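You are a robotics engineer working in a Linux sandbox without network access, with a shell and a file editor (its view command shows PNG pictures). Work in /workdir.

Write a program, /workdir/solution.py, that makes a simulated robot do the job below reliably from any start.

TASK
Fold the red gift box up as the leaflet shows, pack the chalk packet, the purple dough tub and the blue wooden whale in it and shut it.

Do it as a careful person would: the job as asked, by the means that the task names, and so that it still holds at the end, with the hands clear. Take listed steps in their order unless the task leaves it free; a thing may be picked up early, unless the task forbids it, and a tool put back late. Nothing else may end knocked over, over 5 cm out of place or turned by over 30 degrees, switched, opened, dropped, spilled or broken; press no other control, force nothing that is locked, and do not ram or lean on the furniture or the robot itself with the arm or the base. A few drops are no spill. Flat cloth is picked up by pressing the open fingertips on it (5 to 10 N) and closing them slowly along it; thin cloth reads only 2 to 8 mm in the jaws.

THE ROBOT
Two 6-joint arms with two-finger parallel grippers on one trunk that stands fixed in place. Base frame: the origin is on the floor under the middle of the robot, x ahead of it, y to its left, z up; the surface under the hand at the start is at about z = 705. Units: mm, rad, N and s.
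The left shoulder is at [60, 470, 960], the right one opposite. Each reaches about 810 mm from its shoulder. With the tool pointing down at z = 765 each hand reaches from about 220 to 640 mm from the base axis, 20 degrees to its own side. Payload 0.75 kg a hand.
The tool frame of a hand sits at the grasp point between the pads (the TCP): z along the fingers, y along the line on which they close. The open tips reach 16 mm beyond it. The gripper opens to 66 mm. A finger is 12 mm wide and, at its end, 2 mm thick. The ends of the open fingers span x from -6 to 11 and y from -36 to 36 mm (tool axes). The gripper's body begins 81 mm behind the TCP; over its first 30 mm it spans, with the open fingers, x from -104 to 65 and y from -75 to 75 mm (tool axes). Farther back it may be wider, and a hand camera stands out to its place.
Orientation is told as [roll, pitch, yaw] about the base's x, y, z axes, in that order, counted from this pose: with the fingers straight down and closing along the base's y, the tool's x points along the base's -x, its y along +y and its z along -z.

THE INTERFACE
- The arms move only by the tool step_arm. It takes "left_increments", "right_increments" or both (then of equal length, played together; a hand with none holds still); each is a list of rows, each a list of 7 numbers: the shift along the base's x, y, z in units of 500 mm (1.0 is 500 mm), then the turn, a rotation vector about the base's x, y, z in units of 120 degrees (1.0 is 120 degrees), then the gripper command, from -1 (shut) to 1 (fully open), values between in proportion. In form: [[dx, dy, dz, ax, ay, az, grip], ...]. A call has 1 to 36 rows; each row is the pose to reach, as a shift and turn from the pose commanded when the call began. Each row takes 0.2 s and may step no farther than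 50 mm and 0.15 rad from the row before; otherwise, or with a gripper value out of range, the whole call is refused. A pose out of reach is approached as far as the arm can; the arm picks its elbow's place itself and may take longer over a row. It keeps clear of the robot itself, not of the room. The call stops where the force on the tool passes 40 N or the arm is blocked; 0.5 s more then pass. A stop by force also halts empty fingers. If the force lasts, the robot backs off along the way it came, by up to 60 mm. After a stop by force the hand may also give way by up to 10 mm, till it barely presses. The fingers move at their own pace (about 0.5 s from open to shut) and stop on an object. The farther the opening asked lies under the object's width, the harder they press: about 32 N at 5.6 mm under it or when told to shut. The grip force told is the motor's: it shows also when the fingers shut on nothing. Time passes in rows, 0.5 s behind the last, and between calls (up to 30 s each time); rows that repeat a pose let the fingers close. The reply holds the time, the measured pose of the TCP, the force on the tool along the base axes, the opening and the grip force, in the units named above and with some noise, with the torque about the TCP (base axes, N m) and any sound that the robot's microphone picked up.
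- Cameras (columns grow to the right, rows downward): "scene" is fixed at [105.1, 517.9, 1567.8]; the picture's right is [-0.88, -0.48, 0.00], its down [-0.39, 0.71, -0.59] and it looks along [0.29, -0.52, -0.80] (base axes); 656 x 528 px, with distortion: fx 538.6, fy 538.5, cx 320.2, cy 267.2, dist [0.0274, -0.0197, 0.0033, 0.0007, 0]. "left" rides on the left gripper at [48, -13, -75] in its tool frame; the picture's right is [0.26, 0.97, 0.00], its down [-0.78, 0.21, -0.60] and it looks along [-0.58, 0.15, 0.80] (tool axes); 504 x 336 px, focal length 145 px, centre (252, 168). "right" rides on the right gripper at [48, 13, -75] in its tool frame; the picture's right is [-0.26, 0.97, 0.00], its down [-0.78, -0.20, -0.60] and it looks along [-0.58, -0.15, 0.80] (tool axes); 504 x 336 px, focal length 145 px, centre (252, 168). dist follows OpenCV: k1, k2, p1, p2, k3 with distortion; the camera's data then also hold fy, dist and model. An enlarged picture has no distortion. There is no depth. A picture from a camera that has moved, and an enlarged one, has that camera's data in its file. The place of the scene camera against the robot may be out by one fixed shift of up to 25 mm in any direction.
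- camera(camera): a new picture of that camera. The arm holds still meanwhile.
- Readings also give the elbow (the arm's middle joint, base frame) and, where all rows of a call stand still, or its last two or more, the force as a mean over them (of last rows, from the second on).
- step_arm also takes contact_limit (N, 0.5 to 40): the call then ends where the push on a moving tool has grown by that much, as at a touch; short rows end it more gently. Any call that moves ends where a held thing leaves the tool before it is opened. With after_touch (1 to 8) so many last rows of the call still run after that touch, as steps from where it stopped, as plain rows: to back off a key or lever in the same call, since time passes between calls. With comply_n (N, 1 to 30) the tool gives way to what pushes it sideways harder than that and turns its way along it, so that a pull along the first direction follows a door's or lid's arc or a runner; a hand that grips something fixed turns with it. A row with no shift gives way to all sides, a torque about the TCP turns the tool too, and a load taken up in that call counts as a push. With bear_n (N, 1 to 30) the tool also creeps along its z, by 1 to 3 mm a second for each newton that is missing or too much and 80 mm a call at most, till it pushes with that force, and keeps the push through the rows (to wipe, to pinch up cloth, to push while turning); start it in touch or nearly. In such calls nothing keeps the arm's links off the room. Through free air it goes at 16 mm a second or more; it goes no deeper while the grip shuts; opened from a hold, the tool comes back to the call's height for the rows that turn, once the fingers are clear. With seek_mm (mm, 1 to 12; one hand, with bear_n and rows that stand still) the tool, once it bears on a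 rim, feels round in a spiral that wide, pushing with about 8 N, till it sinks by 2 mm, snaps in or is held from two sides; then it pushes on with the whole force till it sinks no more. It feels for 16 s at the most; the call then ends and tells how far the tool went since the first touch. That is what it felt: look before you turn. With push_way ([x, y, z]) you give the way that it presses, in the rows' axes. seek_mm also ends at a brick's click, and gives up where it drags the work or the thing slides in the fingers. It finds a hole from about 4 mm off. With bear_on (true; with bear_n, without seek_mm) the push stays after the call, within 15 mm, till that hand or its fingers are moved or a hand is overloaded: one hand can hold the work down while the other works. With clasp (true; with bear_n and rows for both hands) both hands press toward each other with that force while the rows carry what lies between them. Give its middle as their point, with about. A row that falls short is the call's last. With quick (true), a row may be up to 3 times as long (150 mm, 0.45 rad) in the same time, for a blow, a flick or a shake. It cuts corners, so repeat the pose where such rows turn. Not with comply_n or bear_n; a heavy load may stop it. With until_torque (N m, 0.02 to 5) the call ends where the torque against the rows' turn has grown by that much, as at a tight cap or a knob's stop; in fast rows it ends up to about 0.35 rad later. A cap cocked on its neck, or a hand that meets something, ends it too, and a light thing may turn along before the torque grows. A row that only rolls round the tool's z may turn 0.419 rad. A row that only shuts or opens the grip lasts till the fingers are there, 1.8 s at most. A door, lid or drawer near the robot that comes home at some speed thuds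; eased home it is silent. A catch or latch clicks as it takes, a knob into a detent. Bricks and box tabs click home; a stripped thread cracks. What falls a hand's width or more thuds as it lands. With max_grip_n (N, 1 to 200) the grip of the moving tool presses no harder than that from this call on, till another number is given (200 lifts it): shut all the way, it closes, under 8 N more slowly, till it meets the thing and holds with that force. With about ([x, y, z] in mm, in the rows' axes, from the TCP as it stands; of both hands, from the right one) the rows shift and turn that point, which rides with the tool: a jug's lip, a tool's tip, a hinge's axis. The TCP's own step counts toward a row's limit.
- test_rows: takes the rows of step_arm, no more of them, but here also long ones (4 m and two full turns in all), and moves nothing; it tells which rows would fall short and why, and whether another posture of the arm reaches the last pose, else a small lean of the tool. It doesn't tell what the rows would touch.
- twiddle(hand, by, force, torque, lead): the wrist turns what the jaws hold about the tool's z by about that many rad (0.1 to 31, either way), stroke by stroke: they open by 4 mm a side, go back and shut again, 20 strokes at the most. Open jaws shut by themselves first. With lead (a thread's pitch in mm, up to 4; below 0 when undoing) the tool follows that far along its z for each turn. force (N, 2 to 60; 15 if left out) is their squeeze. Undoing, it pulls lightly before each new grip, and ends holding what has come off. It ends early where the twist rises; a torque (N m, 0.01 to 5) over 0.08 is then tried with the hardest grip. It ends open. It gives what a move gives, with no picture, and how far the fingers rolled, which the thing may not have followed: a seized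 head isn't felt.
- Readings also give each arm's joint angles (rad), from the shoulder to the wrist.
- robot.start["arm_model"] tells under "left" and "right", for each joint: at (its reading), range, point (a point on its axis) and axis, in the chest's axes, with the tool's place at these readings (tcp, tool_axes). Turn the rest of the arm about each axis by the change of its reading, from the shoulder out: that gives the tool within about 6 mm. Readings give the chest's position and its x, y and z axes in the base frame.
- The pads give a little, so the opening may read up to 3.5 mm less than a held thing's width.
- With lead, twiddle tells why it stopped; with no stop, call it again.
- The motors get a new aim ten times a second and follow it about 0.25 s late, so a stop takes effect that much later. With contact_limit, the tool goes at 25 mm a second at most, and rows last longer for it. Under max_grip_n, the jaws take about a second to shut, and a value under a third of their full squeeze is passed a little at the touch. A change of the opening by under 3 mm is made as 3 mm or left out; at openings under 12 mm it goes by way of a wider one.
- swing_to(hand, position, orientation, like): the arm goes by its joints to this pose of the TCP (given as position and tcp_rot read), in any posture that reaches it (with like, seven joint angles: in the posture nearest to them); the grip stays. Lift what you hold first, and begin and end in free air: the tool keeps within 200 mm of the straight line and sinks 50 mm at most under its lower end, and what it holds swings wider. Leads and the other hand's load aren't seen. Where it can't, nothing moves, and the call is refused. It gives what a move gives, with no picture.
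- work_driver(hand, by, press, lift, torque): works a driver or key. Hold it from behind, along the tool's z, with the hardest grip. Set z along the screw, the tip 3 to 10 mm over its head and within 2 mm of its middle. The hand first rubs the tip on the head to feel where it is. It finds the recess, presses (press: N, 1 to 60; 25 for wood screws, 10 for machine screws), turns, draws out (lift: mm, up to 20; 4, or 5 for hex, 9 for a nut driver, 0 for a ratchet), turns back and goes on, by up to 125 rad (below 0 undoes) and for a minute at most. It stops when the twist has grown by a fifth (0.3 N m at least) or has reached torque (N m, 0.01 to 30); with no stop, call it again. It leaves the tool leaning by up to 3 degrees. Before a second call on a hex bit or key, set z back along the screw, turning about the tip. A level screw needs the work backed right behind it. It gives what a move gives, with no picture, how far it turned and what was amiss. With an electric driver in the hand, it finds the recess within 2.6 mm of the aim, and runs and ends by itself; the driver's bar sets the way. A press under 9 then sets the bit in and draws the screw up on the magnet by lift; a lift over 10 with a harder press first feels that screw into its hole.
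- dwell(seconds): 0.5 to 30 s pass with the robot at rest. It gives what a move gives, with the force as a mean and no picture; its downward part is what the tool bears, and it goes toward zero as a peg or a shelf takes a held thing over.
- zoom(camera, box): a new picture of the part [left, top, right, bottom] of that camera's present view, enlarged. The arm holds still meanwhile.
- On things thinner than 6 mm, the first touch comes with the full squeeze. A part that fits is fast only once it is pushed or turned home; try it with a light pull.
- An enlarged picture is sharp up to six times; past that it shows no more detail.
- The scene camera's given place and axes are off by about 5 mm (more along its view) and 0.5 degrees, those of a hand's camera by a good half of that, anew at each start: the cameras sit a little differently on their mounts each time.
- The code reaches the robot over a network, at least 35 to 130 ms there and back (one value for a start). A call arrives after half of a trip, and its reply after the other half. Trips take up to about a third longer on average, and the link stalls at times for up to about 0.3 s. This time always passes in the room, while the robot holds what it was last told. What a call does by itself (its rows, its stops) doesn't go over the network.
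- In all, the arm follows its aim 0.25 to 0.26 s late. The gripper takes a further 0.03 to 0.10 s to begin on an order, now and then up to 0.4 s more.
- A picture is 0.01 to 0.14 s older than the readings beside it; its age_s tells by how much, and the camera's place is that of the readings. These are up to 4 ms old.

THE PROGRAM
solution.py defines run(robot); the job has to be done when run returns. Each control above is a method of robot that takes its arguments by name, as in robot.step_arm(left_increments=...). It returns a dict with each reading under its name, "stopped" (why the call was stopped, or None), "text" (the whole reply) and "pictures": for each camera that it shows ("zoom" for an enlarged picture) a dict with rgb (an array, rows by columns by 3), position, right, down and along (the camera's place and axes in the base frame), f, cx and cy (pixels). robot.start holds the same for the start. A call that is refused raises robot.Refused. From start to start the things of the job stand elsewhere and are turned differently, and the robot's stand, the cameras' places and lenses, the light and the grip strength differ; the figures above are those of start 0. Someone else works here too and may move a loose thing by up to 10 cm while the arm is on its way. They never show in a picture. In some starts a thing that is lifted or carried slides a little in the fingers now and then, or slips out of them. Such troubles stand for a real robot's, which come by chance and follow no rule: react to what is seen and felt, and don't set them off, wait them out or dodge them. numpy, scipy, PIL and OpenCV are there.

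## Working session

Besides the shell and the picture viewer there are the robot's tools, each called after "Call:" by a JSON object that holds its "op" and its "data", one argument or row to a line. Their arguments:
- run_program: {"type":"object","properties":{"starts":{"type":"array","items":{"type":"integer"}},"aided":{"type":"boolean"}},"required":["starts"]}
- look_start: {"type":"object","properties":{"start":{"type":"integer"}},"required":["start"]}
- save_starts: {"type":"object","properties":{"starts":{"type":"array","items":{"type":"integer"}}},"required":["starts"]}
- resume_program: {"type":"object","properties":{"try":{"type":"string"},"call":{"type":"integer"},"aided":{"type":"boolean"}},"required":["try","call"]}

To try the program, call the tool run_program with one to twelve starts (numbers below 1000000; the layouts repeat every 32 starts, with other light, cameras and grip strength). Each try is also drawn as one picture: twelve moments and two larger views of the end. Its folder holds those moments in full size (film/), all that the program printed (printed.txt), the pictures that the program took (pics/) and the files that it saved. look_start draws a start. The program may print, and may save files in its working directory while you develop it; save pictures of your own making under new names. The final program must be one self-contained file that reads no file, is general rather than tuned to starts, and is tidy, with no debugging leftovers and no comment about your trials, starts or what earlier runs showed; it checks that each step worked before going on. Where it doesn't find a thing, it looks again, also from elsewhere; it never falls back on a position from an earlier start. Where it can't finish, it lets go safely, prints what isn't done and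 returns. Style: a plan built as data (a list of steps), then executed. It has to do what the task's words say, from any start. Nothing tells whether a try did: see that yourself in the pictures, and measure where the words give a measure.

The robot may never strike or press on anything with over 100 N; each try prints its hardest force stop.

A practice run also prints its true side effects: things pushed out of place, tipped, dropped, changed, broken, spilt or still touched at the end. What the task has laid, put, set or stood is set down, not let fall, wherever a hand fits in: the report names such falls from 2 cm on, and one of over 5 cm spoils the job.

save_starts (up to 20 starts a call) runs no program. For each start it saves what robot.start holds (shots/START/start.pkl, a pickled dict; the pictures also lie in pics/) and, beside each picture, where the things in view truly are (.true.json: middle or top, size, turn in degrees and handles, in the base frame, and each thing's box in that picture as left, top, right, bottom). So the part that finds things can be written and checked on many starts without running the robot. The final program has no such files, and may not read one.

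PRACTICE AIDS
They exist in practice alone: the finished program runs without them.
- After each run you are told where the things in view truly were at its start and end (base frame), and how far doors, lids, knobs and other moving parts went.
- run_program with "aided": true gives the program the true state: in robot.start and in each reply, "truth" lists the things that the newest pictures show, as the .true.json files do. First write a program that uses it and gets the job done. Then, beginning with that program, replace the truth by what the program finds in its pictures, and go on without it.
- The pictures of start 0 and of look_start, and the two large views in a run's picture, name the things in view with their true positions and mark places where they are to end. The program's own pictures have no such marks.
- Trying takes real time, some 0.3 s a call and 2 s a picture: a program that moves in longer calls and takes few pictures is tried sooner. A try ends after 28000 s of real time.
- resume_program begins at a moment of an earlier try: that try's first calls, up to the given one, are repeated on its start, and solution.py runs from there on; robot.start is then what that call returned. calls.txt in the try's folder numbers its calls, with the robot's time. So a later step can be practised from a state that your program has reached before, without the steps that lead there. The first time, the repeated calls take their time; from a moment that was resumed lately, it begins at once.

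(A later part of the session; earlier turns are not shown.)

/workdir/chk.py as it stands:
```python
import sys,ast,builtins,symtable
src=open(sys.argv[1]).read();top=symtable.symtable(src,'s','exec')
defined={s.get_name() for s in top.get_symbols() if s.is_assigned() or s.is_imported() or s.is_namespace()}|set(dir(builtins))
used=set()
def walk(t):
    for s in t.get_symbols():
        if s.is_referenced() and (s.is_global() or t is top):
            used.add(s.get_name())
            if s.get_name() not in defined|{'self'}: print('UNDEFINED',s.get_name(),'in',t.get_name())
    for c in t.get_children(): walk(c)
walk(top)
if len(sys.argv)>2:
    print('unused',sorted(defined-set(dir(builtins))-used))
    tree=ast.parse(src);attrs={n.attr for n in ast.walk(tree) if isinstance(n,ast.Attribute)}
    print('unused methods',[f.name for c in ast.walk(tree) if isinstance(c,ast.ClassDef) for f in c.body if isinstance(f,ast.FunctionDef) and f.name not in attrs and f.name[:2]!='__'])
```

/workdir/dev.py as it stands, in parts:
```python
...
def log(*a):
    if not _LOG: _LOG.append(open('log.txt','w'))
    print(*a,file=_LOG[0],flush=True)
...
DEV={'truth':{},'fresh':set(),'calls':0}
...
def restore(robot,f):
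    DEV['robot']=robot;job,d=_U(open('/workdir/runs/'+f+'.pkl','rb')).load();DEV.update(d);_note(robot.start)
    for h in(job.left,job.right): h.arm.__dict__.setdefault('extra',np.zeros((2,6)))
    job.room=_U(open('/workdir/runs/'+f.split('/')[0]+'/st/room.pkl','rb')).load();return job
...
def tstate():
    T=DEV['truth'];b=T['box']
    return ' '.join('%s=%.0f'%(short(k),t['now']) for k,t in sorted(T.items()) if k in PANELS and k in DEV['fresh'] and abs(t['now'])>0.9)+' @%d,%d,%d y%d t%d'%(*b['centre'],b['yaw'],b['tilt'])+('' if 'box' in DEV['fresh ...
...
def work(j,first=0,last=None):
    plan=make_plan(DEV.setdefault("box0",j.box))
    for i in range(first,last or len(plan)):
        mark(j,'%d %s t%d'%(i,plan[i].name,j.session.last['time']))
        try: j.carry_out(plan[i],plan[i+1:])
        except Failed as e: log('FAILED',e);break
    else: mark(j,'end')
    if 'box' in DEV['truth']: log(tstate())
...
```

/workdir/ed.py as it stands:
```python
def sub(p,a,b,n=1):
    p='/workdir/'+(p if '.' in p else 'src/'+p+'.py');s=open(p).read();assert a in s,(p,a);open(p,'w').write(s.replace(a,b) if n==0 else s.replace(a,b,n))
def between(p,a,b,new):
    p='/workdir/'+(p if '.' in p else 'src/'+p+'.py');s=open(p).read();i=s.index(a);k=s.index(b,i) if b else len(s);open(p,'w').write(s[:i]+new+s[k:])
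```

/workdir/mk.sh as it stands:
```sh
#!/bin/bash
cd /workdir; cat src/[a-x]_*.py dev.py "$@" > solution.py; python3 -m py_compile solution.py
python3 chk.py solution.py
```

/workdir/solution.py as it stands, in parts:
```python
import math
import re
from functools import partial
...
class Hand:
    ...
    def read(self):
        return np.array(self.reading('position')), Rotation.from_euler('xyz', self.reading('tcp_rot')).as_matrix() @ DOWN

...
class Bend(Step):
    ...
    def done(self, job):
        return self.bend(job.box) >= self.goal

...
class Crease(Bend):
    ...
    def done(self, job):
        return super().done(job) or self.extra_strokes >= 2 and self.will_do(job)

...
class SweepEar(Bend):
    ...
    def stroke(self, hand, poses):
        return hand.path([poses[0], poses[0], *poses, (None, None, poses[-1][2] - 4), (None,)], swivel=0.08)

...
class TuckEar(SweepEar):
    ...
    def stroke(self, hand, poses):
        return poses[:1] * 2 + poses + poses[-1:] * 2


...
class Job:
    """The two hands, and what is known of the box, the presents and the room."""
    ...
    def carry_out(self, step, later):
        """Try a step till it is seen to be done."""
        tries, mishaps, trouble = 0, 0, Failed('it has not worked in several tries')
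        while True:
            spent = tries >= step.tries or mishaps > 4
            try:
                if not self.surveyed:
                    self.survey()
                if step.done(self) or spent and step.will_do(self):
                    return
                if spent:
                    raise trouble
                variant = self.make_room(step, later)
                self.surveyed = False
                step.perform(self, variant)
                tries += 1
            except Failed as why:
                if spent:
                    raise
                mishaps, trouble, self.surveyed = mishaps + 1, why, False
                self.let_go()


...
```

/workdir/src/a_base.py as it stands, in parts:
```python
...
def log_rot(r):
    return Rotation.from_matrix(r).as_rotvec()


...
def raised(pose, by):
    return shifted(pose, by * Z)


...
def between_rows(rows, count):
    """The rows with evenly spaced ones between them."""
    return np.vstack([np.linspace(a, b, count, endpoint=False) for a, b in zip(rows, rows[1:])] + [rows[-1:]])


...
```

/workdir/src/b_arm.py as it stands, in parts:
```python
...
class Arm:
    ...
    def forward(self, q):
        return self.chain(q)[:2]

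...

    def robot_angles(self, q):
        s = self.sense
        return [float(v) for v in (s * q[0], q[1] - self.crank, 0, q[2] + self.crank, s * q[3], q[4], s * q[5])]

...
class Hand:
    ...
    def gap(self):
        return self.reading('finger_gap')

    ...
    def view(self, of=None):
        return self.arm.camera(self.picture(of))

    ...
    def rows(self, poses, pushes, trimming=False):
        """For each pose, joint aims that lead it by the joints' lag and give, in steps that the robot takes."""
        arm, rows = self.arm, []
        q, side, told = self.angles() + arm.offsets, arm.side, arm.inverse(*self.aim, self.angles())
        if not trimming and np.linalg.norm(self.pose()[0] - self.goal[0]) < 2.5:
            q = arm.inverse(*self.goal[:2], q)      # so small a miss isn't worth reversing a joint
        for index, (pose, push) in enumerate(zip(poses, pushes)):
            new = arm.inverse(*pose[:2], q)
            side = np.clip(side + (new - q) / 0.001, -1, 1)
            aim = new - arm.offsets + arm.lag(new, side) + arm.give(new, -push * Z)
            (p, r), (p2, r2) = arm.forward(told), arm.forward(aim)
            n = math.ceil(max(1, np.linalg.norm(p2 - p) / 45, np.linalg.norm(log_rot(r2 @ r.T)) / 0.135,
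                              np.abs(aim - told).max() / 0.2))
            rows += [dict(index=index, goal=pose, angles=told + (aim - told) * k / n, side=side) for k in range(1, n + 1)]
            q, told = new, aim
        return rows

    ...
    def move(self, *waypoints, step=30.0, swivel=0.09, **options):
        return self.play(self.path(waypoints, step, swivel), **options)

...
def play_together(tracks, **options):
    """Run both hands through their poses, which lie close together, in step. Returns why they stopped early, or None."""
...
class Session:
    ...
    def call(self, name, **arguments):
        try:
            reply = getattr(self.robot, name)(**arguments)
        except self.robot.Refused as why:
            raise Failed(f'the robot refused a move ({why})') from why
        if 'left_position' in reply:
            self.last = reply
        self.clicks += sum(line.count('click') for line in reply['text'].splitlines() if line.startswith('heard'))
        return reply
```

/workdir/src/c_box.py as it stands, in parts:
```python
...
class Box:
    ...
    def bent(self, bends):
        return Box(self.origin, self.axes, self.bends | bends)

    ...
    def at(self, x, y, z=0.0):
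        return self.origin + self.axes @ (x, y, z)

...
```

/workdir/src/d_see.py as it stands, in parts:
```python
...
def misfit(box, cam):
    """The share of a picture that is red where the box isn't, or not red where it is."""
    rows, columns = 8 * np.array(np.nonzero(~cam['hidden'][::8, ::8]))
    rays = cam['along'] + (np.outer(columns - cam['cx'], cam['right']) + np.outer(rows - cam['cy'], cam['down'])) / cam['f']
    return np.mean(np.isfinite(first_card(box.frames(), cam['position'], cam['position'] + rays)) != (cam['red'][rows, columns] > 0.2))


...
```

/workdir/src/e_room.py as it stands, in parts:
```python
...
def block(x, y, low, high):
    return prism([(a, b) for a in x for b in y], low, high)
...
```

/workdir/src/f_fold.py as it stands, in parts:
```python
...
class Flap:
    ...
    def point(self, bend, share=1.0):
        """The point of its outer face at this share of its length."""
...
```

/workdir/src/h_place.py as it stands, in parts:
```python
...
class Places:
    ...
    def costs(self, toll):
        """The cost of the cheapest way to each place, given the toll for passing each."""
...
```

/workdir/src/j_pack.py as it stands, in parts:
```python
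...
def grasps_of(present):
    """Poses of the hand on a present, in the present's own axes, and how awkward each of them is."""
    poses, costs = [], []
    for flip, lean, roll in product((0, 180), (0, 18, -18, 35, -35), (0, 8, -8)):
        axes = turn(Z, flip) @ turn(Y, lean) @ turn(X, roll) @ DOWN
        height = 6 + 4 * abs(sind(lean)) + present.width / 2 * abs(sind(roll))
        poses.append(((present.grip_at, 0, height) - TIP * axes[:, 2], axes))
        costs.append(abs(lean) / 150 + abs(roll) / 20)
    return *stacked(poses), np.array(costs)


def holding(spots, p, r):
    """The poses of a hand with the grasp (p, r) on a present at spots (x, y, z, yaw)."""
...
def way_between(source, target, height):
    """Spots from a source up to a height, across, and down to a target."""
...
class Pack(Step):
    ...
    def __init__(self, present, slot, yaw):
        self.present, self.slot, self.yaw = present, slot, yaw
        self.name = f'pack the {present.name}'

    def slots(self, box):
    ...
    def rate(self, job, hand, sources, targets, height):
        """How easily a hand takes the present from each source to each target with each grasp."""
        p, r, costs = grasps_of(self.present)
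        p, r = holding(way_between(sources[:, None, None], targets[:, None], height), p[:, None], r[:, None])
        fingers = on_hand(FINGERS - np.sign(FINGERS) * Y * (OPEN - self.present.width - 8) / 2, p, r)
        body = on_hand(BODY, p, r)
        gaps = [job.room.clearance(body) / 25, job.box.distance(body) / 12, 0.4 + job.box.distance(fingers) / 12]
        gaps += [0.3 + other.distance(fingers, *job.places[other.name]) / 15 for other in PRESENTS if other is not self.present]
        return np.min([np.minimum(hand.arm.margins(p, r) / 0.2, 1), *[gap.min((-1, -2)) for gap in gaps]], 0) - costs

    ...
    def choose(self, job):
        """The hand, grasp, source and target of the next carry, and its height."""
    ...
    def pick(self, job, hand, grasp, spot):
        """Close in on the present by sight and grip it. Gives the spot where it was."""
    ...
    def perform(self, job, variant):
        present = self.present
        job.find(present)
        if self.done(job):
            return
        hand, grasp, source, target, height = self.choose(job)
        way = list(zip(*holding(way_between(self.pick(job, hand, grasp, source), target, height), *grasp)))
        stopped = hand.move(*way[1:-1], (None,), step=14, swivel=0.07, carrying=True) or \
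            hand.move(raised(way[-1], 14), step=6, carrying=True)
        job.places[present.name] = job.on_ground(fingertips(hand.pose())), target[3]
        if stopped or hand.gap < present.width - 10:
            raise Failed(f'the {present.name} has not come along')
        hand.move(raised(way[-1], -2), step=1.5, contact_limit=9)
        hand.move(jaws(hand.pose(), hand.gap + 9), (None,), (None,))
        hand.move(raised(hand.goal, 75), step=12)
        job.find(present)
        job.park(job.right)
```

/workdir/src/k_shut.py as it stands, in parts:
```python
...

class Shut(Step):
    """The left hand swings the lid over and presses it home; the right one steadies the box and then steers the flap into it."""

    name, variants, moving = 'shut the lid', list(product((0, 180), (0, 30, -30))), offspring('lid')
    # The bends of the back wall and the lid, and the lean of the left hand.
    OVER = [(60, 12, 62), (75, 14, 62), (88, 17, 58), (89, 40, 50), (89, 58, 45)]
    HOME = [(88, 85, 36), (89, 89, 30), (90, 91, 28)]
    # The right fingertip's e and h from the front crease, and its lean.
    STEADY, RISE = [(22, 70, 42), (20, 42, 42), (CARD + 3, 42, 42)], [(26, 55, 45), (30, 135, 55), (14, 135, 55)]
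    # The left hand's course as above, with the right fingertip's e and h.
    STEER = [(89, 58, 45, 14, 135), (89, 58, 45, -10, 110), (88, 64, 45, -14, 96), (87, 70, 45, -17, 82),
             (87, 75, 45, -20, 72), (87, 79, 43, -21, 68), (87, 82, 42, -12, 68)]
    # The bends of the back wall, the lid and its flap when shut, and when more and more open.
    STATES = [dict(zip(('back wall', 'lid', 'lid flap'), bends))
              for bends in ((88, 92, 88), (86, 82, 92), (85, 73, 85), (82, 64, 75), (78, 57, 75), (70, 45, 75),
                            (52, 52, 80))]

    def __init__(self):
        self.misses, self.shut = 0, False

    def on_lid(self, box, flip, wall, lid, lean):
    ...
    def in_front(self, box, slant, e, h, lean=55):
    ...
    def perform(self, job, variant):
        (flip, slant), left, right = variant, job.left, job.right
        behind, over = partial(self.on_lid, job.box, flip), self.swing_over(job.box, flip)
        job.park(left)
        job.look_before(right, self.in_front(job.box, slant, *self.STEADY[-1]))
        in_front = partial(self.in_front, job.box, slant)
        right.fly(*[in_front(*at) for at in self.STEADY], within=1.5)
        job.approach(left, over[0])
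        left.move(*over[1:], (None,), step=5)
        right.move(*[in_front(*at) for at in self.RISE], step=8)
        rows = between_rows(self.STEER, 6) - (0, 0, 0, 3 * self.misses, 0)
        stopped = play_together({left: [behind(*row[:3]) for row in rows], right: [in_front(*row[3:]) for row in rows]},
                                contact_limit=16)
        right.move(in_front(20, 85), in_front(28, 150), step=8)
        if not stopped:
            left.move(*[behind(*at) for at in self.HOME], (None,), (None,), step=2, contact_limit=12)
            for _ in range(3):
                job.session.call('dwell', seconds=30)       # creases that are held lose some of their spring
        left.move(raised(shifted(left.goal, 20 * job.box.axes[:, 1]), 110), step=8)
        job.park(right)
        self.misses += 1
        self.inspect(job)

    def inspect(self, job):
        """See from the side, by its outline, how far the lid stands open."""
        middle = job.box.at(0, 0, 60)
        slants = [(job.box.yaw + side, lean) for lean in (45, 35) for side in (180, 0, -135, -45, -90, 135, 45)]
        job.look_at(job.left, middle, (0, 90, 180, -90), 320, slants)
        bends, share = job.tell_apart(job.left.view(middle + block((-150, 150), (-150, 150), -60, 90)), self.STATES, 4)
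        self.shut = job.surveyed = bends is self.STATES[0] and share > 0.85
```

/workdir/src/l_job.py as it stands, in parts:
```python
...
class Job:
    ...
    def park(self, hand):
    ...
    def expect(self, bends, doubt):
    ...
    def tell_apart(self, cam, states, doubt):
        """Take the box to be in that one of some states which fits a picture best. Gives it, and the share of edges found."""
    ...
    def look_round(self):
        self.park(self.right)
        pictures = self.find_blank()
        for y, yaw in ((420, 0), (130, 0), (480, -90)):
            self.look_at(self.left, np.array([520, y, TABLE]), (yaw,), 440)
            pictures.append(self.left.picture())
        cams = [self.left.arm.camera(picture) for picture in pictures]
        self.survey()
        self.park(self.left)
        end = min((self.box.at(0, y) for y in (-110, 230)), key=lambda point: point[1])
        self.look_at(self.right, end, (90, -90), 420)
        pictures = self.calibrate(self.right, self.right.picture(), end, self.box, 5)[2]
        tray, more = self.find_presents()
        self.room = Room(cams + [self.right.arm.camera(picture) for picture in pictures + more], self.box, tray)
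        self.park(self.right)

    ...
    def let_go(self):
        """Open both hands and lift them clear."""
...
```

```bash
cd /workdir; cat ed.py; cat > t.py <<'E'
from ed import *
sub('b_arm','''            (p, r), (p2, r2) = arm.forward(told), arm.forward(aim)
            n = math.ceil(max(1, np.linalg.norm(p2 - p) / 45, np.linalg.norm(log_rot(r2 @ r.T)) / 0.135,
                              np.abs(aim - told).max() / 0.2))
            rows += [dict(index=index, goal=pose, angles=told + (aim - told) * k / n, side=side) for k in range(1, n + 1)]
''','''            rows += [dict(index=index, goal=pose, angles=angles, side=side) for angles in arm.steps(told, aim)]
''')
sub('b_arm','''    def robot_angles(self, q):''','''    def steps(self, q, to):
        """Joint angles from q to others, in steps that are short enough for a row."""
        count = 1 + int(np.abs(to - q).max() / 0.2)
        while True:
            angles = np.linspace(q, to, count + 1)
            poses = [self.forward(at) for at in angles]
            if all(np.linalg.norm(p2 - p) < 45 and np.linalg.norm(log_rot(r2 @ r.T)) < 0.135
                   for (p, r), (p2, r2) in zip(poses, poses[1:])):
                return angles[1:]
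            count += 1

    def robot_angles(self, q):''')
sub('b_arm','''        if 'left_position' in reply:
            self.last = reply
''','''        if 'left_position' in reply:
            self.last = reply
        short = re.search('hand out of reach.*', reply['text'])
        if short and not reply['stopped']:
            reply['stopped'] = short[0]     # a row that falls short ends the call too
''')
sub('l_job','''        end = min((self.box.at(0, y) for y in (-110, 230)), key=lambda point: point[1])
''','''        end = min((self.box.at(0, y) for y in (-110, 230)), key=lambda point: point[1])
        end[0] = max(end[0], 350)       # well away from the robot's own body
''')
sub('j_pack','''        costs.append(abs(lean) / 150 + abs(roll) / 20)''','''        costs.append(max(lean / 150, -lean / 90) + abs(roll) / 20)      # leaning back lays the camera low''')
sub('j_pack','''        self.name = f'pack the {present.name}'
''','''        self.name, self.misses = f'pack the {present.name}', 0
''')
sub('j_pack','''*[gap.min((-1, -2)) for gap in gaps]], 0) - costs''','''*[gap.min((-1, -2)) for gap in gaps]], 0) - costs * (1 + self.misses)''')
sub('j_pack','''        hand, grasp, source, target, height = self.choose(job)
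        way = list(zip(*holding(way_between(self.pick(job, hand, grasp, source), target, height), *grasp)))
''','''        hand, grasp, source, target, height = self.choose(job)
        self.misses += 1        # each miss makes it shun awkward grasps more
        way = list(zip(*holding(way_between(self.pick(job, hand, grasp, source), target, height), *grasp)))
''')
sub('j_pack','''        hand.move(raised(way[-1], -2), step=1.5, contact_limit=9)
''','''        self.misses -= 1
        hand.move(raised(way[-1], -2), step=1.5, contact_limit=9)
''')
sub('k_shut','''        rows = between_rows(self.STEER, 6) - (0, 0, 0, 3 * self.misses, 0)
        stopped = play_together({left: [behind(*row[:3]) for row in rows], right: [in_front(*row[3:]) for row in rows]},
                                contact_limit=16)
        right.move(in_front(20, 85), in_front(28, 150), step=8)
        if not stopped:
''','''        stops = 0       # a single one may come from the joints' friction
        for rows in np.array_split(between_rows(self.STEER, 6) - (0, 0, 0, 3 * self.misses, 0), 6):
            stops += stops < 2 and bool(play_together({left: [behind(*row[:3]) for row in rows],
                                                       right: [in_front(*row[3:]) for row in rows]}, contact_limit=16))
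        right.move(in_front(20, 85), in_front(28, 150), step=8)
        if stops < 2:
''')
between('k_shut','''    # The bends of the back wall, the lid and its flap when shut''','''    def __init__''','''    # The bends when shut and when more and more ajar, and when the lid has sprung back.
    STATES = [lid_bends(*bends) for bends in ((88, 92, 88), (86, 82, 92), (85, 73, 85), (82, 64, 75), (78, 57, 75), (70, 45, 75))]
    SPRUNG = [lid_bends(50, lid, 72) for lid in range(5, 60, 5)]

''')
sub('k_shut','''class Shut(Step):''','''def lid_bends(wall, lid, flap):
    return {'back wall': wall, 'lid': lid, 'lid flap': flap}


class Shut(Step):''')
between('k_shut','''        bends, share = job.tell_apart(''','''        self.shut = job.surveyed''','''        box, cam = job.box, job.left.view(middle + block((-150, 150), (-150, 150), -60, 90))
        bends, share = job.tell_apart(cam, self.STATES, 4)
        if share <= 0.85:
            job.box = box
            job.expect(min(self.STATES + self.SPRUNG, key=lambda bends: misfit(box.bent(bends), cam)), 8)
''')
E
python3 t.py; sed -n '/def inspect/,$p' src/k_shut.py; sed -n 1,25p src/k_shut.py
```

```text
def sub(p,a,b,n=1):
    p='/workdir/'+(p if '.' in p else 'src/'+p+'.py');s=open(p).read();assert a in s,(p,a);open(p,'w').write(s.replace(a,b) if n==0 else s.replace(a,b,n))
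def between(p,a,b,new):
    p='/workdir/'+(p if '.' in p else 'src/'+p+'.py');s=open(p).read();i=s.index(a);k=s.index(b,i) if b else len(s);open(p,'w').write(s[:i]+new+s[k:])
    def inspect(self, job):
        """See from the side, by its outline, how far the lid stands open."""
        middle = job.box.at(0, 0, 60)
        slants = [(job.box.yaw + side, lean) for lean in (45, 35) for side in (180, 0, -135, -45, -90, 135, 45)]
        job.look_at(job.left, middle, (0, 90, 180, -90), 320, slants)
        box, cam = job.box, job.left.view(middle + block((-150, 150), (-150, 150), -60, 90))
        bends, share = job.tell_apart(cam, self.STATES, 4)
        if share <= 0.85:
            job.box = box
            job.expect(min(self.STATES + self.SPRUNG, key=lambda bends: misfit(box.bent(bends), cam)), 8)
        self.shut = job.surveyed = bends is self.STATES[0] and share > 0.85

# ---------------------------------------------------------------- shutting

def lid_bends(wall, lid, flap):
    return {'back wall': wall, 'lid': lid, 'lid flap': flap}


class Shut(Step):
    """The left hand swings the lid over and presses it home; the right one steadies the box and then steers the flap into it."""

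    name, variants, moving = 'shut the lid', list(product((0, 180), (0, 30, -30))), offspring('lid')
    # The bends of the back wall and the lid, and the lean of the left hand.
    OVER = [(60, 12, 62), (75, 14, 62), (88, 17, 58), (89, 40, 50), (89, 58, 45)]
    HOME = [(88, 85, 36), (89, 89, 30), (90, 91, 28)]
    # The right fingertip's e and h from the front crease, and its lean.
    STEADY, RISE = [(22, 70, 42), (20, 42, 42), (CARD + 3, 42, 42)], [(26, 55, 45), (30, 135, 55), (14, 135, 55)]
    # The left hand's course as above, with the right fingertip's e and h.
    STEER = [(89, 58, 45, 14, 135), (89, 58, 45, -10, 110), (88, 64, 45, -14, 96), (87, 70, 45, -17, 82),
             (87, 75, 45, -20, 72), (87, 79, 43, -21, 68), (87, 82, 42, -12, 68)]
    # The bends when shut and when more and more ajar, and when the lid has sprung back.
    STATES = [lid_bends(*bends) for bends in ((88, 92, 88), (86, 82, 92), (85, 73, 85), (82, 64, 75), (78, 57, 75), (70, 45, 75))]
    SPRUNG = [lid_bends(50, lid, 72) for lid in range(5, 60, 5)]

    def __init__(self):
        self.misses, self.shut = 0, False
```

```bash
cd /workdir; cat > r.py <<'E'
_pt=play_together
def play_together(t,**o):
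    DEV['n']=DEV.get('n',0)+1
    r=_pt(t,**o);log('  seg',DEV['n'],r and r[:40],tstate())
    return 'x' if DEV['n'] in(4,5) else r
def run(robot):
    j=restore(robot,'156_start147/st/994');work(j,21);j.let_go();j.park(j.left)
E
./mk.sh r.py
```

```text
(no output)
```

Call:
{"op": "resume_program", "data": {
  "try": "156_start147",
  "call": 994,
  "aided": true
}}

```text
start 147: the program ran to its end; ended at 2313 s after 78 calls; force stops 0; side effects: none; picture: runs/159_start147/film.png
truly, at the start (base frame, mm): red gift box middle [471.0, 308.0, 706.0], turned 158.0 degrees; chalk packet middle [526.0, -116.0, 720.0], turned -86.0 degrees; red gift box inside top [470.0, 307.0, 708.0], turned 158.0 degrees; purple dough tub middle [440.0, -125.0, 725.0], turned -91.0 degrees; blue wooden whale middle [357.0, -108.0, 720.0], turned -99.0 degrees; red gift box lid flap middle [363.0, 37.0, 706.0], turned to 0.0 degrees (shut 90.0, open 0.0); red gift box front wall middle [509.0, 403.0, 706.0], turned to -0.0 degrees (shut 90.0, open 0.0); red gift box wall top middle [519.0, 430.0, 706.0], turned to -0.0 degrees (shut 90.0, open 0.0); red gift box left side middle [580.0, 265.0, 706.0], turned to 0.0 degrees (shut 90.0, open 0.0); tray of presents middle [440.0, -115.0, 712.0], turned -91.0 degrees; red gift box left front ear middle [617.0, 360.0, 706.0], turned to -0.0 degrees (shut 90.0, open 0.0); red gift box inner wall middle [530.0, 456.0, 706.0], turned to -0.0 degrees (shut 90.0, open 0.0); red gift box right side middle [362.0, 352.0, 706.0], turned to 0.0 degrees (shut 90.0, open 0.0); red gift box back wall middle [433.0, 213.0, 706.0], turned to -0.0 degrees (shut 90.0, open 0.0); red gift box right front ear middle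 [400.0, 447.0, 706.0], turned to -0.0 degrees (shut 90.0, open 0.0); red gift box left back ear middle [542.0, 170.0, 706.0], turned to 0.0 degrees (shut 90.0, open 0.0)
truly, at the end (base frame, mm): red gift box middle [423.0, 205.0, 706.0], turned -18.0 degrees; chalk packet middle [390.0, 220.0, 718.0], turned -108.0 degrees; red gift box inside top [424.0, 207.0, 708.0], turned -18.0 degrees; purple dough tub middle [469.0, 240.0, 723.0], turned -19.0 degrees; blue wooden whale middle [445.0, 173.0, 718.0], turned 165.0 degrees; red gift box left back ear middle [386.0, 294.0, 732.0], turned to 89.5 degrees (shut 90.0, open 0.0); red gift box back wall middle [447.0, 279.0, 732.0], turned to 87.7 degrees (shut 90.0, open 0.0); sponge middle [585.0, -585.0, 721.0]; glockenspiel mallet middle [562.0, -370.0, 713.0], turned -90.0 degrees; red gift box left lid wing middle [343.0, 236.0, 735.0], turned to 94.0 degrees (shut 90.0, open 0.0); red gift box left side middle [337.0, 233.0, 732.0], turned to 90.9 degrees (shut 90.0, open 0.0); red gift box lid middle [425.0, 212.0, 755.0], turned to 94.6 degrees (shut 90.0, open 0.0); red gift box right back ear middle [506.0, 256.0, 732.0], turned to 89.6 degrees (shut 90.0, open 0.0); dial middle [585.0, -760.0, 753.0], turned to 0.0 degrees (shut 0.0, open 355.0); right birch drawer middle [431.0, -599.0, 591.0], slid to 0.0 (shut 0.0, open 304.0)
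truly, parts that move: red gift box lid flap turns from 90 (shut) to 0 (open) degrees: 0 at the start, 0 to 102.4 on the way, 85.1 at the end; red gift box front wall turns from 90 (shut) to 0 (open) degrees: -0 at the start, -0 to 89.5 on the way, 89.4 at the end; red gift box wall top turns from 90 (shut) to 0 (open) degrees: -0 at the start, -0 to 88.4 on the way, 88.2 at the end; red gift box left side turns from 90 (shut) to 0 (open) degrees: 0 at the start, 0 to 91.1 on the way, 90.9 at the end; red gift box left front ear turns from 90 (shut) to 0 (open) degrees: -0 at the start, -0 to -0 on the way, -0 at the end; red gift box inner wall turns from 90 (shut) to 0 (open) degrees: -0 at the start, -0 to 91 on the way, 91 at the end; red gift box right side turns from 90 (shut) to 0 (open) degrees: 0 at the start, 0 to 89.7 on the way, 89.7 at the end; red gift box back wall turns from 90 (shut) to 0 (open) degrees: -0 at the start, -0 to 90.6 on the way, 87.7 at the end
```

```bash
cd /workdir; cat runs/159_start147/log.txt | cut -c1-200
```

```text
== mark 994 21 shut the lid t2075
 move [473. 229.  71.] [413. 169. 341.] 7
  l 998 0.83  477,233/71 [ 6  1 -2] 
  S 1012 0.94  421,181/-16 [ 4 -2 -2] 
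 try (0, 0) ease 1.2
  l 1017 0.90  419,183/-16 [2 1 0] 
  seg 1 None bw=90 fw=89 iw=91 lbe=92 llw=94 l=55 lf=85 rbe=92 rlw=97 rs=89 wt=88 @417,182,706 y-16 t0
  seg 2 None bw=87 fw=89 iw=91 llw=94 ls=91 l=64 lf=95 rbe=92 rlw=97 rs=89 wt=88 @417,182,706 y-16 t0
  seg 3 None bw=85 fw=89 iw=91 llw=94 ls=91 l=72 lf=102 rbe=89 rlw=97 rs=89 wt=88 @417,183,706 y-15 t0
  seg 4 None bw=86 fw=89 iw=91 llw=94 ls=91 l=78 lf=99 rbe=89 rlw=97 rs=89 wt=88 @418,189,706 y-17 t0
  seg 5 None bw=86 fw=89 iw=91 llw=94 ls=91 l=82 lf=93 rbe=89 rlw=97 rs=89 wt=88 @420,193,706 y-17 t0
 told 1 0.99 bw=87 fw=89 iw=91 lbe=90 llw=94 ls=91 l=82 lf=93 rbe=89 rlw=97 wt=88 @419,193,706 y-17 t0
 inspect 1041 0.91 0.99 0.87 0.25 0.26 0.73 False bw=87 fw=89 iw=91 lbe=90 llw=94 ls=91 l=82 lf=93 rbe=89 rlw=97 wt=88 @419,193,706 y-17 t0
  S 1044 0.97  423,191/-17 [ 4 -2  0] 
 try (0, -30) ease 1.0
  l 1048 0.93  421,195/-17 [2 2 0] 
  seg 6 None bw=86 fw=89 iw=91 llw=94 ls=91 l=82 lf=93 rbe=89 rlw=97 rs=89 wt=88 @420,195,706 y-17 t0
  seg 7 None bw=86 fw=89 iw=91 llw=94 ls=91 l=82 lf=93 rbe=89 rlw=97 rs=89 wt=88 @420,195,706 y-17 t0
  seg 8 None bw=87 fw=89 iw=91 llw=94 ls=91 l=83 lf=92 rbe=89 rlw=97 rs=89 wt=88 @421,199,706 y-17 t0
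  seg 9 None bw=87 fw=89 iw=91 llw=94 ls=91 l=87 lf=91 rbe=89 rlw=96 rs=89 wt=88 @422,203,706 y-17 t0
  seg 10 None bw=87 fw=89 iw=91 llw=94 ls=91 l=89 lf=90 rbe=89 rlw=96 rs=89 wt=88 @423,205,706 y-18 t0
  seg 11 None bw=87 fw=89 iw=91 lbe=90 llw=94 ls=91 l=89 lf=90 rlw=96 rs=89 wt=88 @423,206,706 y-18 t0
 told 0 0.98 bw=88 fw=89 iw=91 lbe=90 llw=94 ls=91 l=95 lf=85 rbe=90 rlw=96 wt=88 @423,205,706 y-18 t0
 inspect 1071 0.98 0.85 0.81 0.17 0.25 0.55 True bw=88 fw=89 iw=91 lbe=90 llw=94 ls=91 l=95 lf=85 rbe=90 rlw=96 wt=88 @423,205,706 y-18 t0
== mark 1071 end
bw=88 fw=89 iw=91 lbe=90 llw=94 ls=91 l=95 lf=85 rbe=90 rlw=96 wt=88 @423,205,706 y-18 t0
 MISHAP 1071 None g66.0,66.0
```

```bash
cd /workdir; sed -i 's/in(4,5)/in(1,2)/' r.py; ./mk.sh r.py
```

```text
(no output)
```

Call:
{"op": "resume_program", "data": {
  "try": "156_start147",
  "call": 994,
  "aided": true
}}

```text
start 147: the program ran to its end; ended at 2321 s after 81 calls; force stops 0; side effects: none; picture: runs/160_start147/film.png
truly, at the start (base frame, mm): red gift box middle [471.0, 308.0, 706.0], turned 158.0 degrees; chalk packet middle [526.0, -116.0, 720.0], turned -86.0 degrees; red gift box inside top [470.0, 307.0, 708.0], turned 158.0 degrees; purple dough tub middle [440.0, -125.0, 725.0], turned -91.0 degrees; blue wooden whale middle [357.0, -108.0, 720.0], turned -99.0 degrees; red gift box lid flap middle [363.0, 37.0, 706.0], turned to 0.0 degrees (shut 90.0, open 0.0); red gift box front wall middle [509.0, 403.0, 706.0], turned to -0.0 degrees (shut 90.0, open 0.0); red gift box wall top middle [519.0, 430.0, 706.0], turned to -0.0 degrees (shut 90.0, open 0.0); red gift box left side middle [580.0, 265.0, 706.0], turned to 0.0 degrees (shut 90.0, open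 0.0); tray of presents middle [440.0, -115.0, 712.0], turned -91.0 degrees; red gift box left front ear middle [617.0, 360.0, 706.0], turned to -0.0 degrees (shut 90.0, open 0.0); red gift box inner wall middle [530.0, 456.0, 706.0], turned to -0.0 degrees (shut 90.0, open 0.0); red gift box right side middle [362.0, 352.0, 706.0], turned to 0.0 degrees (shut 90.0, open 0.0); red gift box back wall middle [433.0, 213.0, 706.0], turned to -0.0 degrees (shut 90.0, open 0.0); red gift box right front ear middle [400.0, 447.0, 706.0], turned to -0.0 degrees (shut 90.0, open 0.0); red gift box left back ear middle [542.0, 170.0, 706.0], turned to 0.0 degrees (shut 90.0, open 0.0)
truly, at the end (base frame, mm): red gift box middle [424.0, 197.0, 706.0], turned -18.0 degrees; chalk packet middle [391.0, 213.0, 718.0], turned -108.0 degrees; red gift box inside top [424.0, 199.0, 708.0], turned -18.0 degrees; purple dough tub middle [470.0, 232.0, 723.0], turned -19.0 degrees; blue wooden whale middle [445.0, 166.0, 718.0], turned 165.0 degrees; red gift box left back ear middle [387.0, 287.0, 732.0], turned to 89.5 degrees (shut 90.0, open 0.0); sponge middle [585.0, -585.0, 721.0]; glockenspiel mallet middle [562.0, -370.0, 713.0], turned -90.0 degrees; red gift box back wall middle [448.0, 271.0, 732.0], turned to 87.7 degrees (shut 90.0, open 0.0); red gift box left lid wing middle [344.0, 228.0, 735.0], turned to 94.2 degrees (shut 90.0, open 0.0); red gift box left side middle [337.0, 226.0, 732.0], turned to 90.4 degrees (shut 90.0, open 0.0); red gift box lid middle [426.0, 204.0, 755.0], turned to 94.6 degrees (shut 90.0, open 0.0); red gift box right back ear middle [507.0, 247.0, 732.0], turned to 89.6 degrees (shut 90.0, open 0.0); dial middle [585.0, -760.0, 753.0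], turned to 0.0 degrees (shut 0.0, open 355.0); right birch drawer middle [431.0, -599.0, 591.0], slid to 0.0 (shut 0.0, open 304.0)
truly, parts that move: red gift box lid flap turns from 90 (shut) to 0 (open) degrees: 0 at the start, 0 to 98.7 on the way, 85.1 at the end; red gift box front wall turns from 90 (shut) to 0 (open) degrees: -0 at the start, -0 to 89.5 on the way, 89.4 at the end; red gift box wall top turns from 90 (shut) to 0 (open) degrees: -0 at the start, -0 to 88.4 on the way, 88.2 at the end; red gift box left side turns from 90 (shut) to 0 (open) degrees: 0 at the start, 0 to 90.6 on the way, 90.4 at the end; red gift box left front ear turns from 90 (shut) to 0 (open) degrees: -0 at the start, -0 to -0 on the way, -0 at the end; red gift box inner wall turns from 90 (shut) to 0 (open) degrees: -0 at the start, -0 to 91 on the way, 91 at the end; red gift box right side turns from 90 (shut) to 0 (open) degrees: 0 at the start, 0 to 89.7 on the way, 89.7 at the end; red gift box back wall turns from 90 (shut) to 0 (open) degrees: -0 at the start, -0 to 90.6 on the way, 87.7 at the end
```

```bash
cd /workdir; cat runs/160_start147/log.txt | cut -c1-160
```

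```text
== mark 994 21 shut the lid t2075
 move [473. 229.  71.] [413. 169. 341.] 7
  l 998 0.82  478,234/71 [ 6  2 -3] 
  S 1013 0.94  425,182/-16 [ 4 -2 -1] 
 try (0, 0) ease 1.2
  l 1018 0.87  423,185/-16 [2 1 0] 
  seg 1 None bw=90 fw=89 iw=91 lbe=92 llw=94 l=54 lf=89 rbe=92 rlw=97 rs=89 wt=88 @420,183,706 y-16 t0
  seg 2 None bw=88 fw=89 iw=91 llw=94 ls=91 l=63 lf=98 rbe=92 rlw=97 rs=89 wt=88 @420,184,706 y-16 t0
 told 0 0.64 bw=46 fw=89 iw=91 lbe=92 llw=94 ls=91 l=32 lf=68 rbe=92 rlw=97 wt=88 @420,183,706 y-16 t0
 inspect 1038 0.64 0.42 0.18 0.13 0.22 0.38 False bw=46 fw=89 iw=91 lbe=92 llw=94 ls=91 l=32 lf=68 rbe=92 rlw=97 wt=88 @420,183,706 y-16 t0
  S 1042 0.97  425,181/-17 [ 5 -2 -1] bw=48/46 l=29/32 lf=69/68 
 try (0, 0) ease 1.2
  l 1047 0.86  422,184/-17 [ 2  1 -1] 
  seg 3 None bw=90 fw=89 iw=91 llw=94 ls=91 l=56 lf=85 rbe=92 rlw=97 rs=89 wt=88 @420,184,706 y-16 t0
  seg 4 None bw=86 fw=89 iw=91 llw=94 ls=91 l=66 lf=94 rbe=92 rlw=97 rs=89 wt=88 @420,184,706 y-16 t0
  seg 5 None bw=85 fw=89 iw=91 llw=94 ls=91 l=72 lf=99 rbe=89 rlw=97 rs=89 wt=88 @421,187,706 y-17 t0
  seg 6 None bw=86 fw=89 iw=91 llw=94 ls=90 l=78 lf=96 rbe=89 rlw=97 rs=89 wt=88 @423,194,706 y-18 t0
  seg 7 None bw=86 fw=89 iw=91 llw=94 ls=90 l=81 lf=93 rbe=89 rlw=97 rs=89 wt=88 @424,197,706 y-18 t0
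  seg 8 None bw=87 fw=89 iw=91 llw=94 ls=90 l=84 lf=92 rbe=89 rlw=97 rs=89 wt=88 @424,197,706 y-18 t0
 told 0 0.98 bw=88 fw=89 iw=91 lbe=90 llw=94 ls=90 l=95 lf=85 rbe=90 rlw=96 wt=88 @424,197,706 y-18 t0
 inspect 1074 0.98 0.83 0.81 0.18 0.28 0.57 True bw=88 fw=89 iw=91 lbe=90 llw=94 ls=90 l=95 lf=85 rbe=90 rlw=96 wt=88 @424,197,706 y-18 t0
== mark 1074 end
bw=88 fw=89 iw=91 lbe=90 llw=94 ls=90 l=95 lf=85 rbe=90 rlw=96 wt=88 @424,197,706 y-18 t0
 MISHAP 1074 None g65.7,66.0
```

```bash
cd /workdir; cat src/c_box.py; sed -n 1,22p src/e_room.py; sed -n '/def is_open/,$p' src/e_room.py; cat chk.py
```

```text
# ---------------------------------------------------------------- the box

CARD = 3.0      # thickness


def box_panels():
    """name: (parent, a point of its crease, direction away from the crease, outline), on the flat blank.

    The origin is the middle of the floor and y points toward the lid."""
    def both(half):
        return half + [(-x, y) for x, y in half[::-1]]

    panels = {
        'floor': (None, (0, 0), (1, 0), both([(91.5, -76.6), (91.5, 76.6)])),
        'front wall': ('floor', (0, -76.6), (0, -1), both([(93.5, -127.7), (93.5, -76.6)])),
        'wall top': ('front wall', (0, -127.7), (0, -1), both([(89, -134.5), (89, -127.7)])),
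        'inner wall': ('wall top', (0, -134.5), (0, -1),
                       both([(33, -185), (35, -188), (65, -188), (67, -185), (86, -185), (89, -134.5)])),
        'back wall': ('floor', (0, 76.6), (0, 1), both([(93.5, 76.6), (93.5, 127.6)])),
        'lid': ('back wall', (0, 127.6), (0, 1), both([(87.2, 127.6), (87.2, 270.7)])),
        'lid flap': ('lid', (0, 270.7), (0, 1), both([(82, 270.7), (70.5, 314)])),
    }
    for side, s in (('right', 1), ('left', -1)):
        def placed(outline, t=1):
            return [(s * x, t * y) for x, y in outline][::s * t]

        panels[f'{side} side'] = ('floor', (91.5 * s, 0), (s, 0),
                                  placed([(91.5, -73.2), (143, -73.2), (143, 73.2), (91.5, 73.2)]))
        for end, t in (('front', -1), ('back', 1)):
            panels[f'{side} {end} ear'] = (f'{side} side', (118 * s, 73.2 * t), (0, t),
                                           placed([(95, 73.2), (141, 73.2), (141, 113.5), (131, 133), (95, 133)], t))
        panels[f'{side} lid wing'] = ('lid', (87.2 * s, 212), (s, 0),
                                      placed([(87.2, 135), (100, 142), (112, 153), (130, 182), (130, 248), (87.2, 264)]))
    return {name: (parent, np.array([*at, CARD / 2]), np.array([*out, 0.0]), np.array(outline, float))
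            for name, (parent, at, out, outline) in panels.items()}


PANELS = box_panels()
HULLS = {name: cv2.convexHull(panel[3].astype('f4'))[:, 0].astype(float) for name, panel in PANELS.items()}


def offspring(name):
    """A panel and all that hang on it."""
    return [name] + [n for child, panel in PANELS.items() if panel[0] == name for n in offspring(child)]


class Box:
    """Where the box stands and how far each crease is bent (degrees)."""

    def __init__(self, origin, axes, bends=None):
        self.origin, self.axes = np.array(origin, float), axes
        self.bends = dict.fromkeys(PANELS, 0.0) | (bends or {})

    def frames(self):
        """For each panel, the turn and shift that take it from the flat blank to the room."""
        frames = {None: (self.axes, self.origin)}
        for name, (parent, at, out, _) in PANELS.items():
            r, t = frames[parent]
            bend = turn((out[1], -out[0], 0), self.bends[name])
            frames[name] = (r @ bend, t + r @ (at - bend @ at))
        return frames

    @property
    def yaw(self):
        return heading(self.axes[:, 0])

    def placed(self, x, y, yaw):
        return Box((x, y, TABLE), turn(Z, yaw), self.bends)

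    def bent(self, bends):
        return Box(self.origin, self.axes, self.bends | bends)

    def corners(self, names=PANELS):
        """The corners of each of these panels."""
        frames = self.frames()
        return [np.c_[HULLS[name], np.full(len(HULLS[name]), CARD / 2)] @ frames[name][0].T + frames[name][1]
                for name in names]

    @property
    def top(self):
        return np.vstack(self.corners())[:, 2].max()

    def distance(self, points, but=()):
        """How far the points are from the nearest card, but for some panels."""
        nearest, frames = np.inf, self.frames()
        for name in PANELS.keys() - but:
            (r, t), hull = frames[name], HULLS[name]
            flat = (points - t) @ r
            beside = np.linalg.norm(flat[..., :2] - np.clip(flat[..., :2], hull.min(0), hull.max(0)), axis=-1)
            nearest = np.minimum(nearest, np.hypot(beside, flat[..., 2] - CARD / 2))
        return nearest

    def at(self, x, y, z=0.0):
        return self.origin + self.axes @ (x, y, z)

    def local(self, points):
        return (points - self.origin) @ self.axes

    def holds(self, point):
        return (np.abs(self.local(point)[:2]) < (90, 75)).all()

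    def section(self, name, flip=1, along=0.0):
        """The plane across a crease whose parent panel lies flat."""
        _, at, out, _ = PANELS[name]
        return Section(self.at(*at[:2]) + along * self.axes @ np.cross(Z, out), self.axes @ out, self.axes[:, 2], flip)


class Section:
    """A plane across a crease: e points outward from the crease, h up from the table.

    The jaws close in this plane; roll lifts the outer finger above the inner one."""

    def __init__(self, origin, out, up, flip):
        self.origin, self.out, self.up, self.flip = origin, out, up, flip

    def point(self, e, h):
        return self.origin + e * self.out + h * self.up

    def pose(self, e, h, roll, gap, finger=-1):
        """The pose with the tip of the inner finger (-1), the outer one (1) or their middle (0) at (e, h)."""
        across = self.out * cosd(roll) + self.up * sind(roll)
        z = self.out * sind(roll) - self.up * cosd(roll)
        y = across * self.flip
        return self.point(e, h) - finger * across * gap / 2 - TIP * z, np.stack([np.cross(y, z), y, z], 1), gap

    def local(self, p):
        return np.array([(p - self.origin) @ self.out, (p - self.origin) @ self.up])

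    def inner_tip(self, hand):
        """Where the inner finger of a hand has got to: e, h and the roll."""
        p, r = hand.pose()
        across = self.flip * r[:, 1]
        return *self.local(fingertips((p, r)) - across * hand.gap / 2), math.degrees(math.asin(across @ self.up))

    def outer_tip(self, hand):
        e, h, roll = self.inner_tip(hand)
        return e + hand.gap * cosd(roll), h + hand.gap * sind(roll)


# ---------------------------------------------------------------- seeing the presents and the room

def colours(rgb):
    """Which pixels show what colour, judged against the table top so that the light and the camera don't matter."""
    level = 100 * np.log(cv2.GaussianBlur(rgb.astype('f4'), (0, 0), 0.7) + 3)
    tint = np.stack([level[..., 0] - level[..., 1], level[..., 2] - level[..., 1], level.max(-1)], -1)
    usual = np.array([12, -46, 480])
    table = np.median(np.vstack([tint[(np.abs(tint - usual) < (20, 25, 100)).all(-1)], usual]), 0)
    r, b, light = np.moveaxis(tint - table, -1, 0)
    return dict(lit=light > -75, wood=(np.abs(r) < 18) & (np.abs(b) < 24) & (light > -120), red=redness(rgb) > 0.2,
                purple=(r > 12) & (b > 68), blue=(r < -35) & (b > 55), green=(r < -35) & (b < 40),
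                white=(np.abs(r + 8) < 18) & (np.abs(b - 42) < 28) & ((b + light / 2 > 32) | (b > 20) & (light > -25)))


def prism(outline, low, high):
    return np.array([(x, y, z) for x, y in outline for z in (low, high)], float)


def block(x, y, low, high):
    return prism([(a, b) for a in x for b in y], low, high)


    def is_open(self, points):
        """Whether nothing but the tray or the box stood at these places."""
        return self.clearance(points * (1, 1, 0) + (TABLE + 30 + 35 * self.in_tray(points, 30))[..., None] * Z) > 18

    def clearance(self, points):
        index = np.moveaxis((points - self.corner) / self.CELL, -1, 0)
        return map_coordinates(self.clear, index, order=1, mode='nearest') - self.CELL / 2

import sys,ast,builtins,symtable
src=open(sys.argv[1]).read();top=symtable.symtable(src,'s','exec')
defined={s.get_name() for s in top.get_symbols() if s.is_assigned() or s.is_imported() or s.is_namespace()}|set(dir(builtins))
used=set()
def walk(t):
    for s in t.get_symbols():
        if s.is_referenced() and (s.is_global() or t is top):
            used.add(s.get_name())
            if s.get_name() not in defined|{'self'}: print('UNDEFINED',s.get_name(),'in',t.get_name())
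    for c in t.get_children(): walk(c)
walk(top)
if len(sys.argv)>2:
    print('unused',sorted(defined-set(dir(builtins))-used))
    tree=ast.parse(src);attrs={n.attr for n in ast.walk(tree) if isinstance(n,ast.Attribute)}
    print('unused methods',[f.name for c in ast.walk(tree) if isinstance(c,ast.ClassDef) for f in c.body if isinstance(f,ast.FunctionDef) and f.name not in attrs and f.name[:2]!='__'])
```

```bash
cd /workdir; cat > t.py <<'E'
from ed import *
sub('a_base','import math\n','''"""Fold the gift box from its flat blank, pack the three presents in it and shut it.

The box is kept as a set of hinged panels, which is fitted to pictures from the hands' cameras before and after each stroke.
make_plan lists the steps; Job.carry_out makes room for one, performs it, and repeats it till it is seen to be done.
Lengths are in mm and angles in degrees, but for those of the joints."""

import math
''')
sub('l_job','''                mishaps, trouble, self.surveyed = mishaps + 1, why, False
''','''                print(f'Trying again to {step.name}, since {why}.')
                mishaps, trouble, self.surveyed = mishaps + 1, why, False
''')
E
python3 t.py; cat > fin.sh <<'E'
#!/bin/bash
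cd /workdir; python3 - <<'P'
import glob
parts=[open(f).read().strip('\n') for f in sorted(glob.glob('src/*.py'))]
open('solution.py','w').write('\n\n\n'.join(parts)+'\n')
P
python3 -m py_compile solution.py; python3 chk.py solution.py 1; wc solution.py; awk 'length>135' solution.py
E
chmod +x fin.sh; ./fin.sh; cp solution.py final_v1.py
```

```text
unused ['run']
unused methods []
  2208  14404 113051 solution.py
        return np.min([np.minimum(hand.arm.margins(p, r) / 0.2, 1), *[gap.min((-1, -2)) for gap in gaps]], 0) - costs * (1 + self.misses)
        options = [(hand, slots, self.OVER_WALL, self.rate(job, hand, sources, slots, self.OVER_WALL)) for hand in (job.left, job.right)]
```

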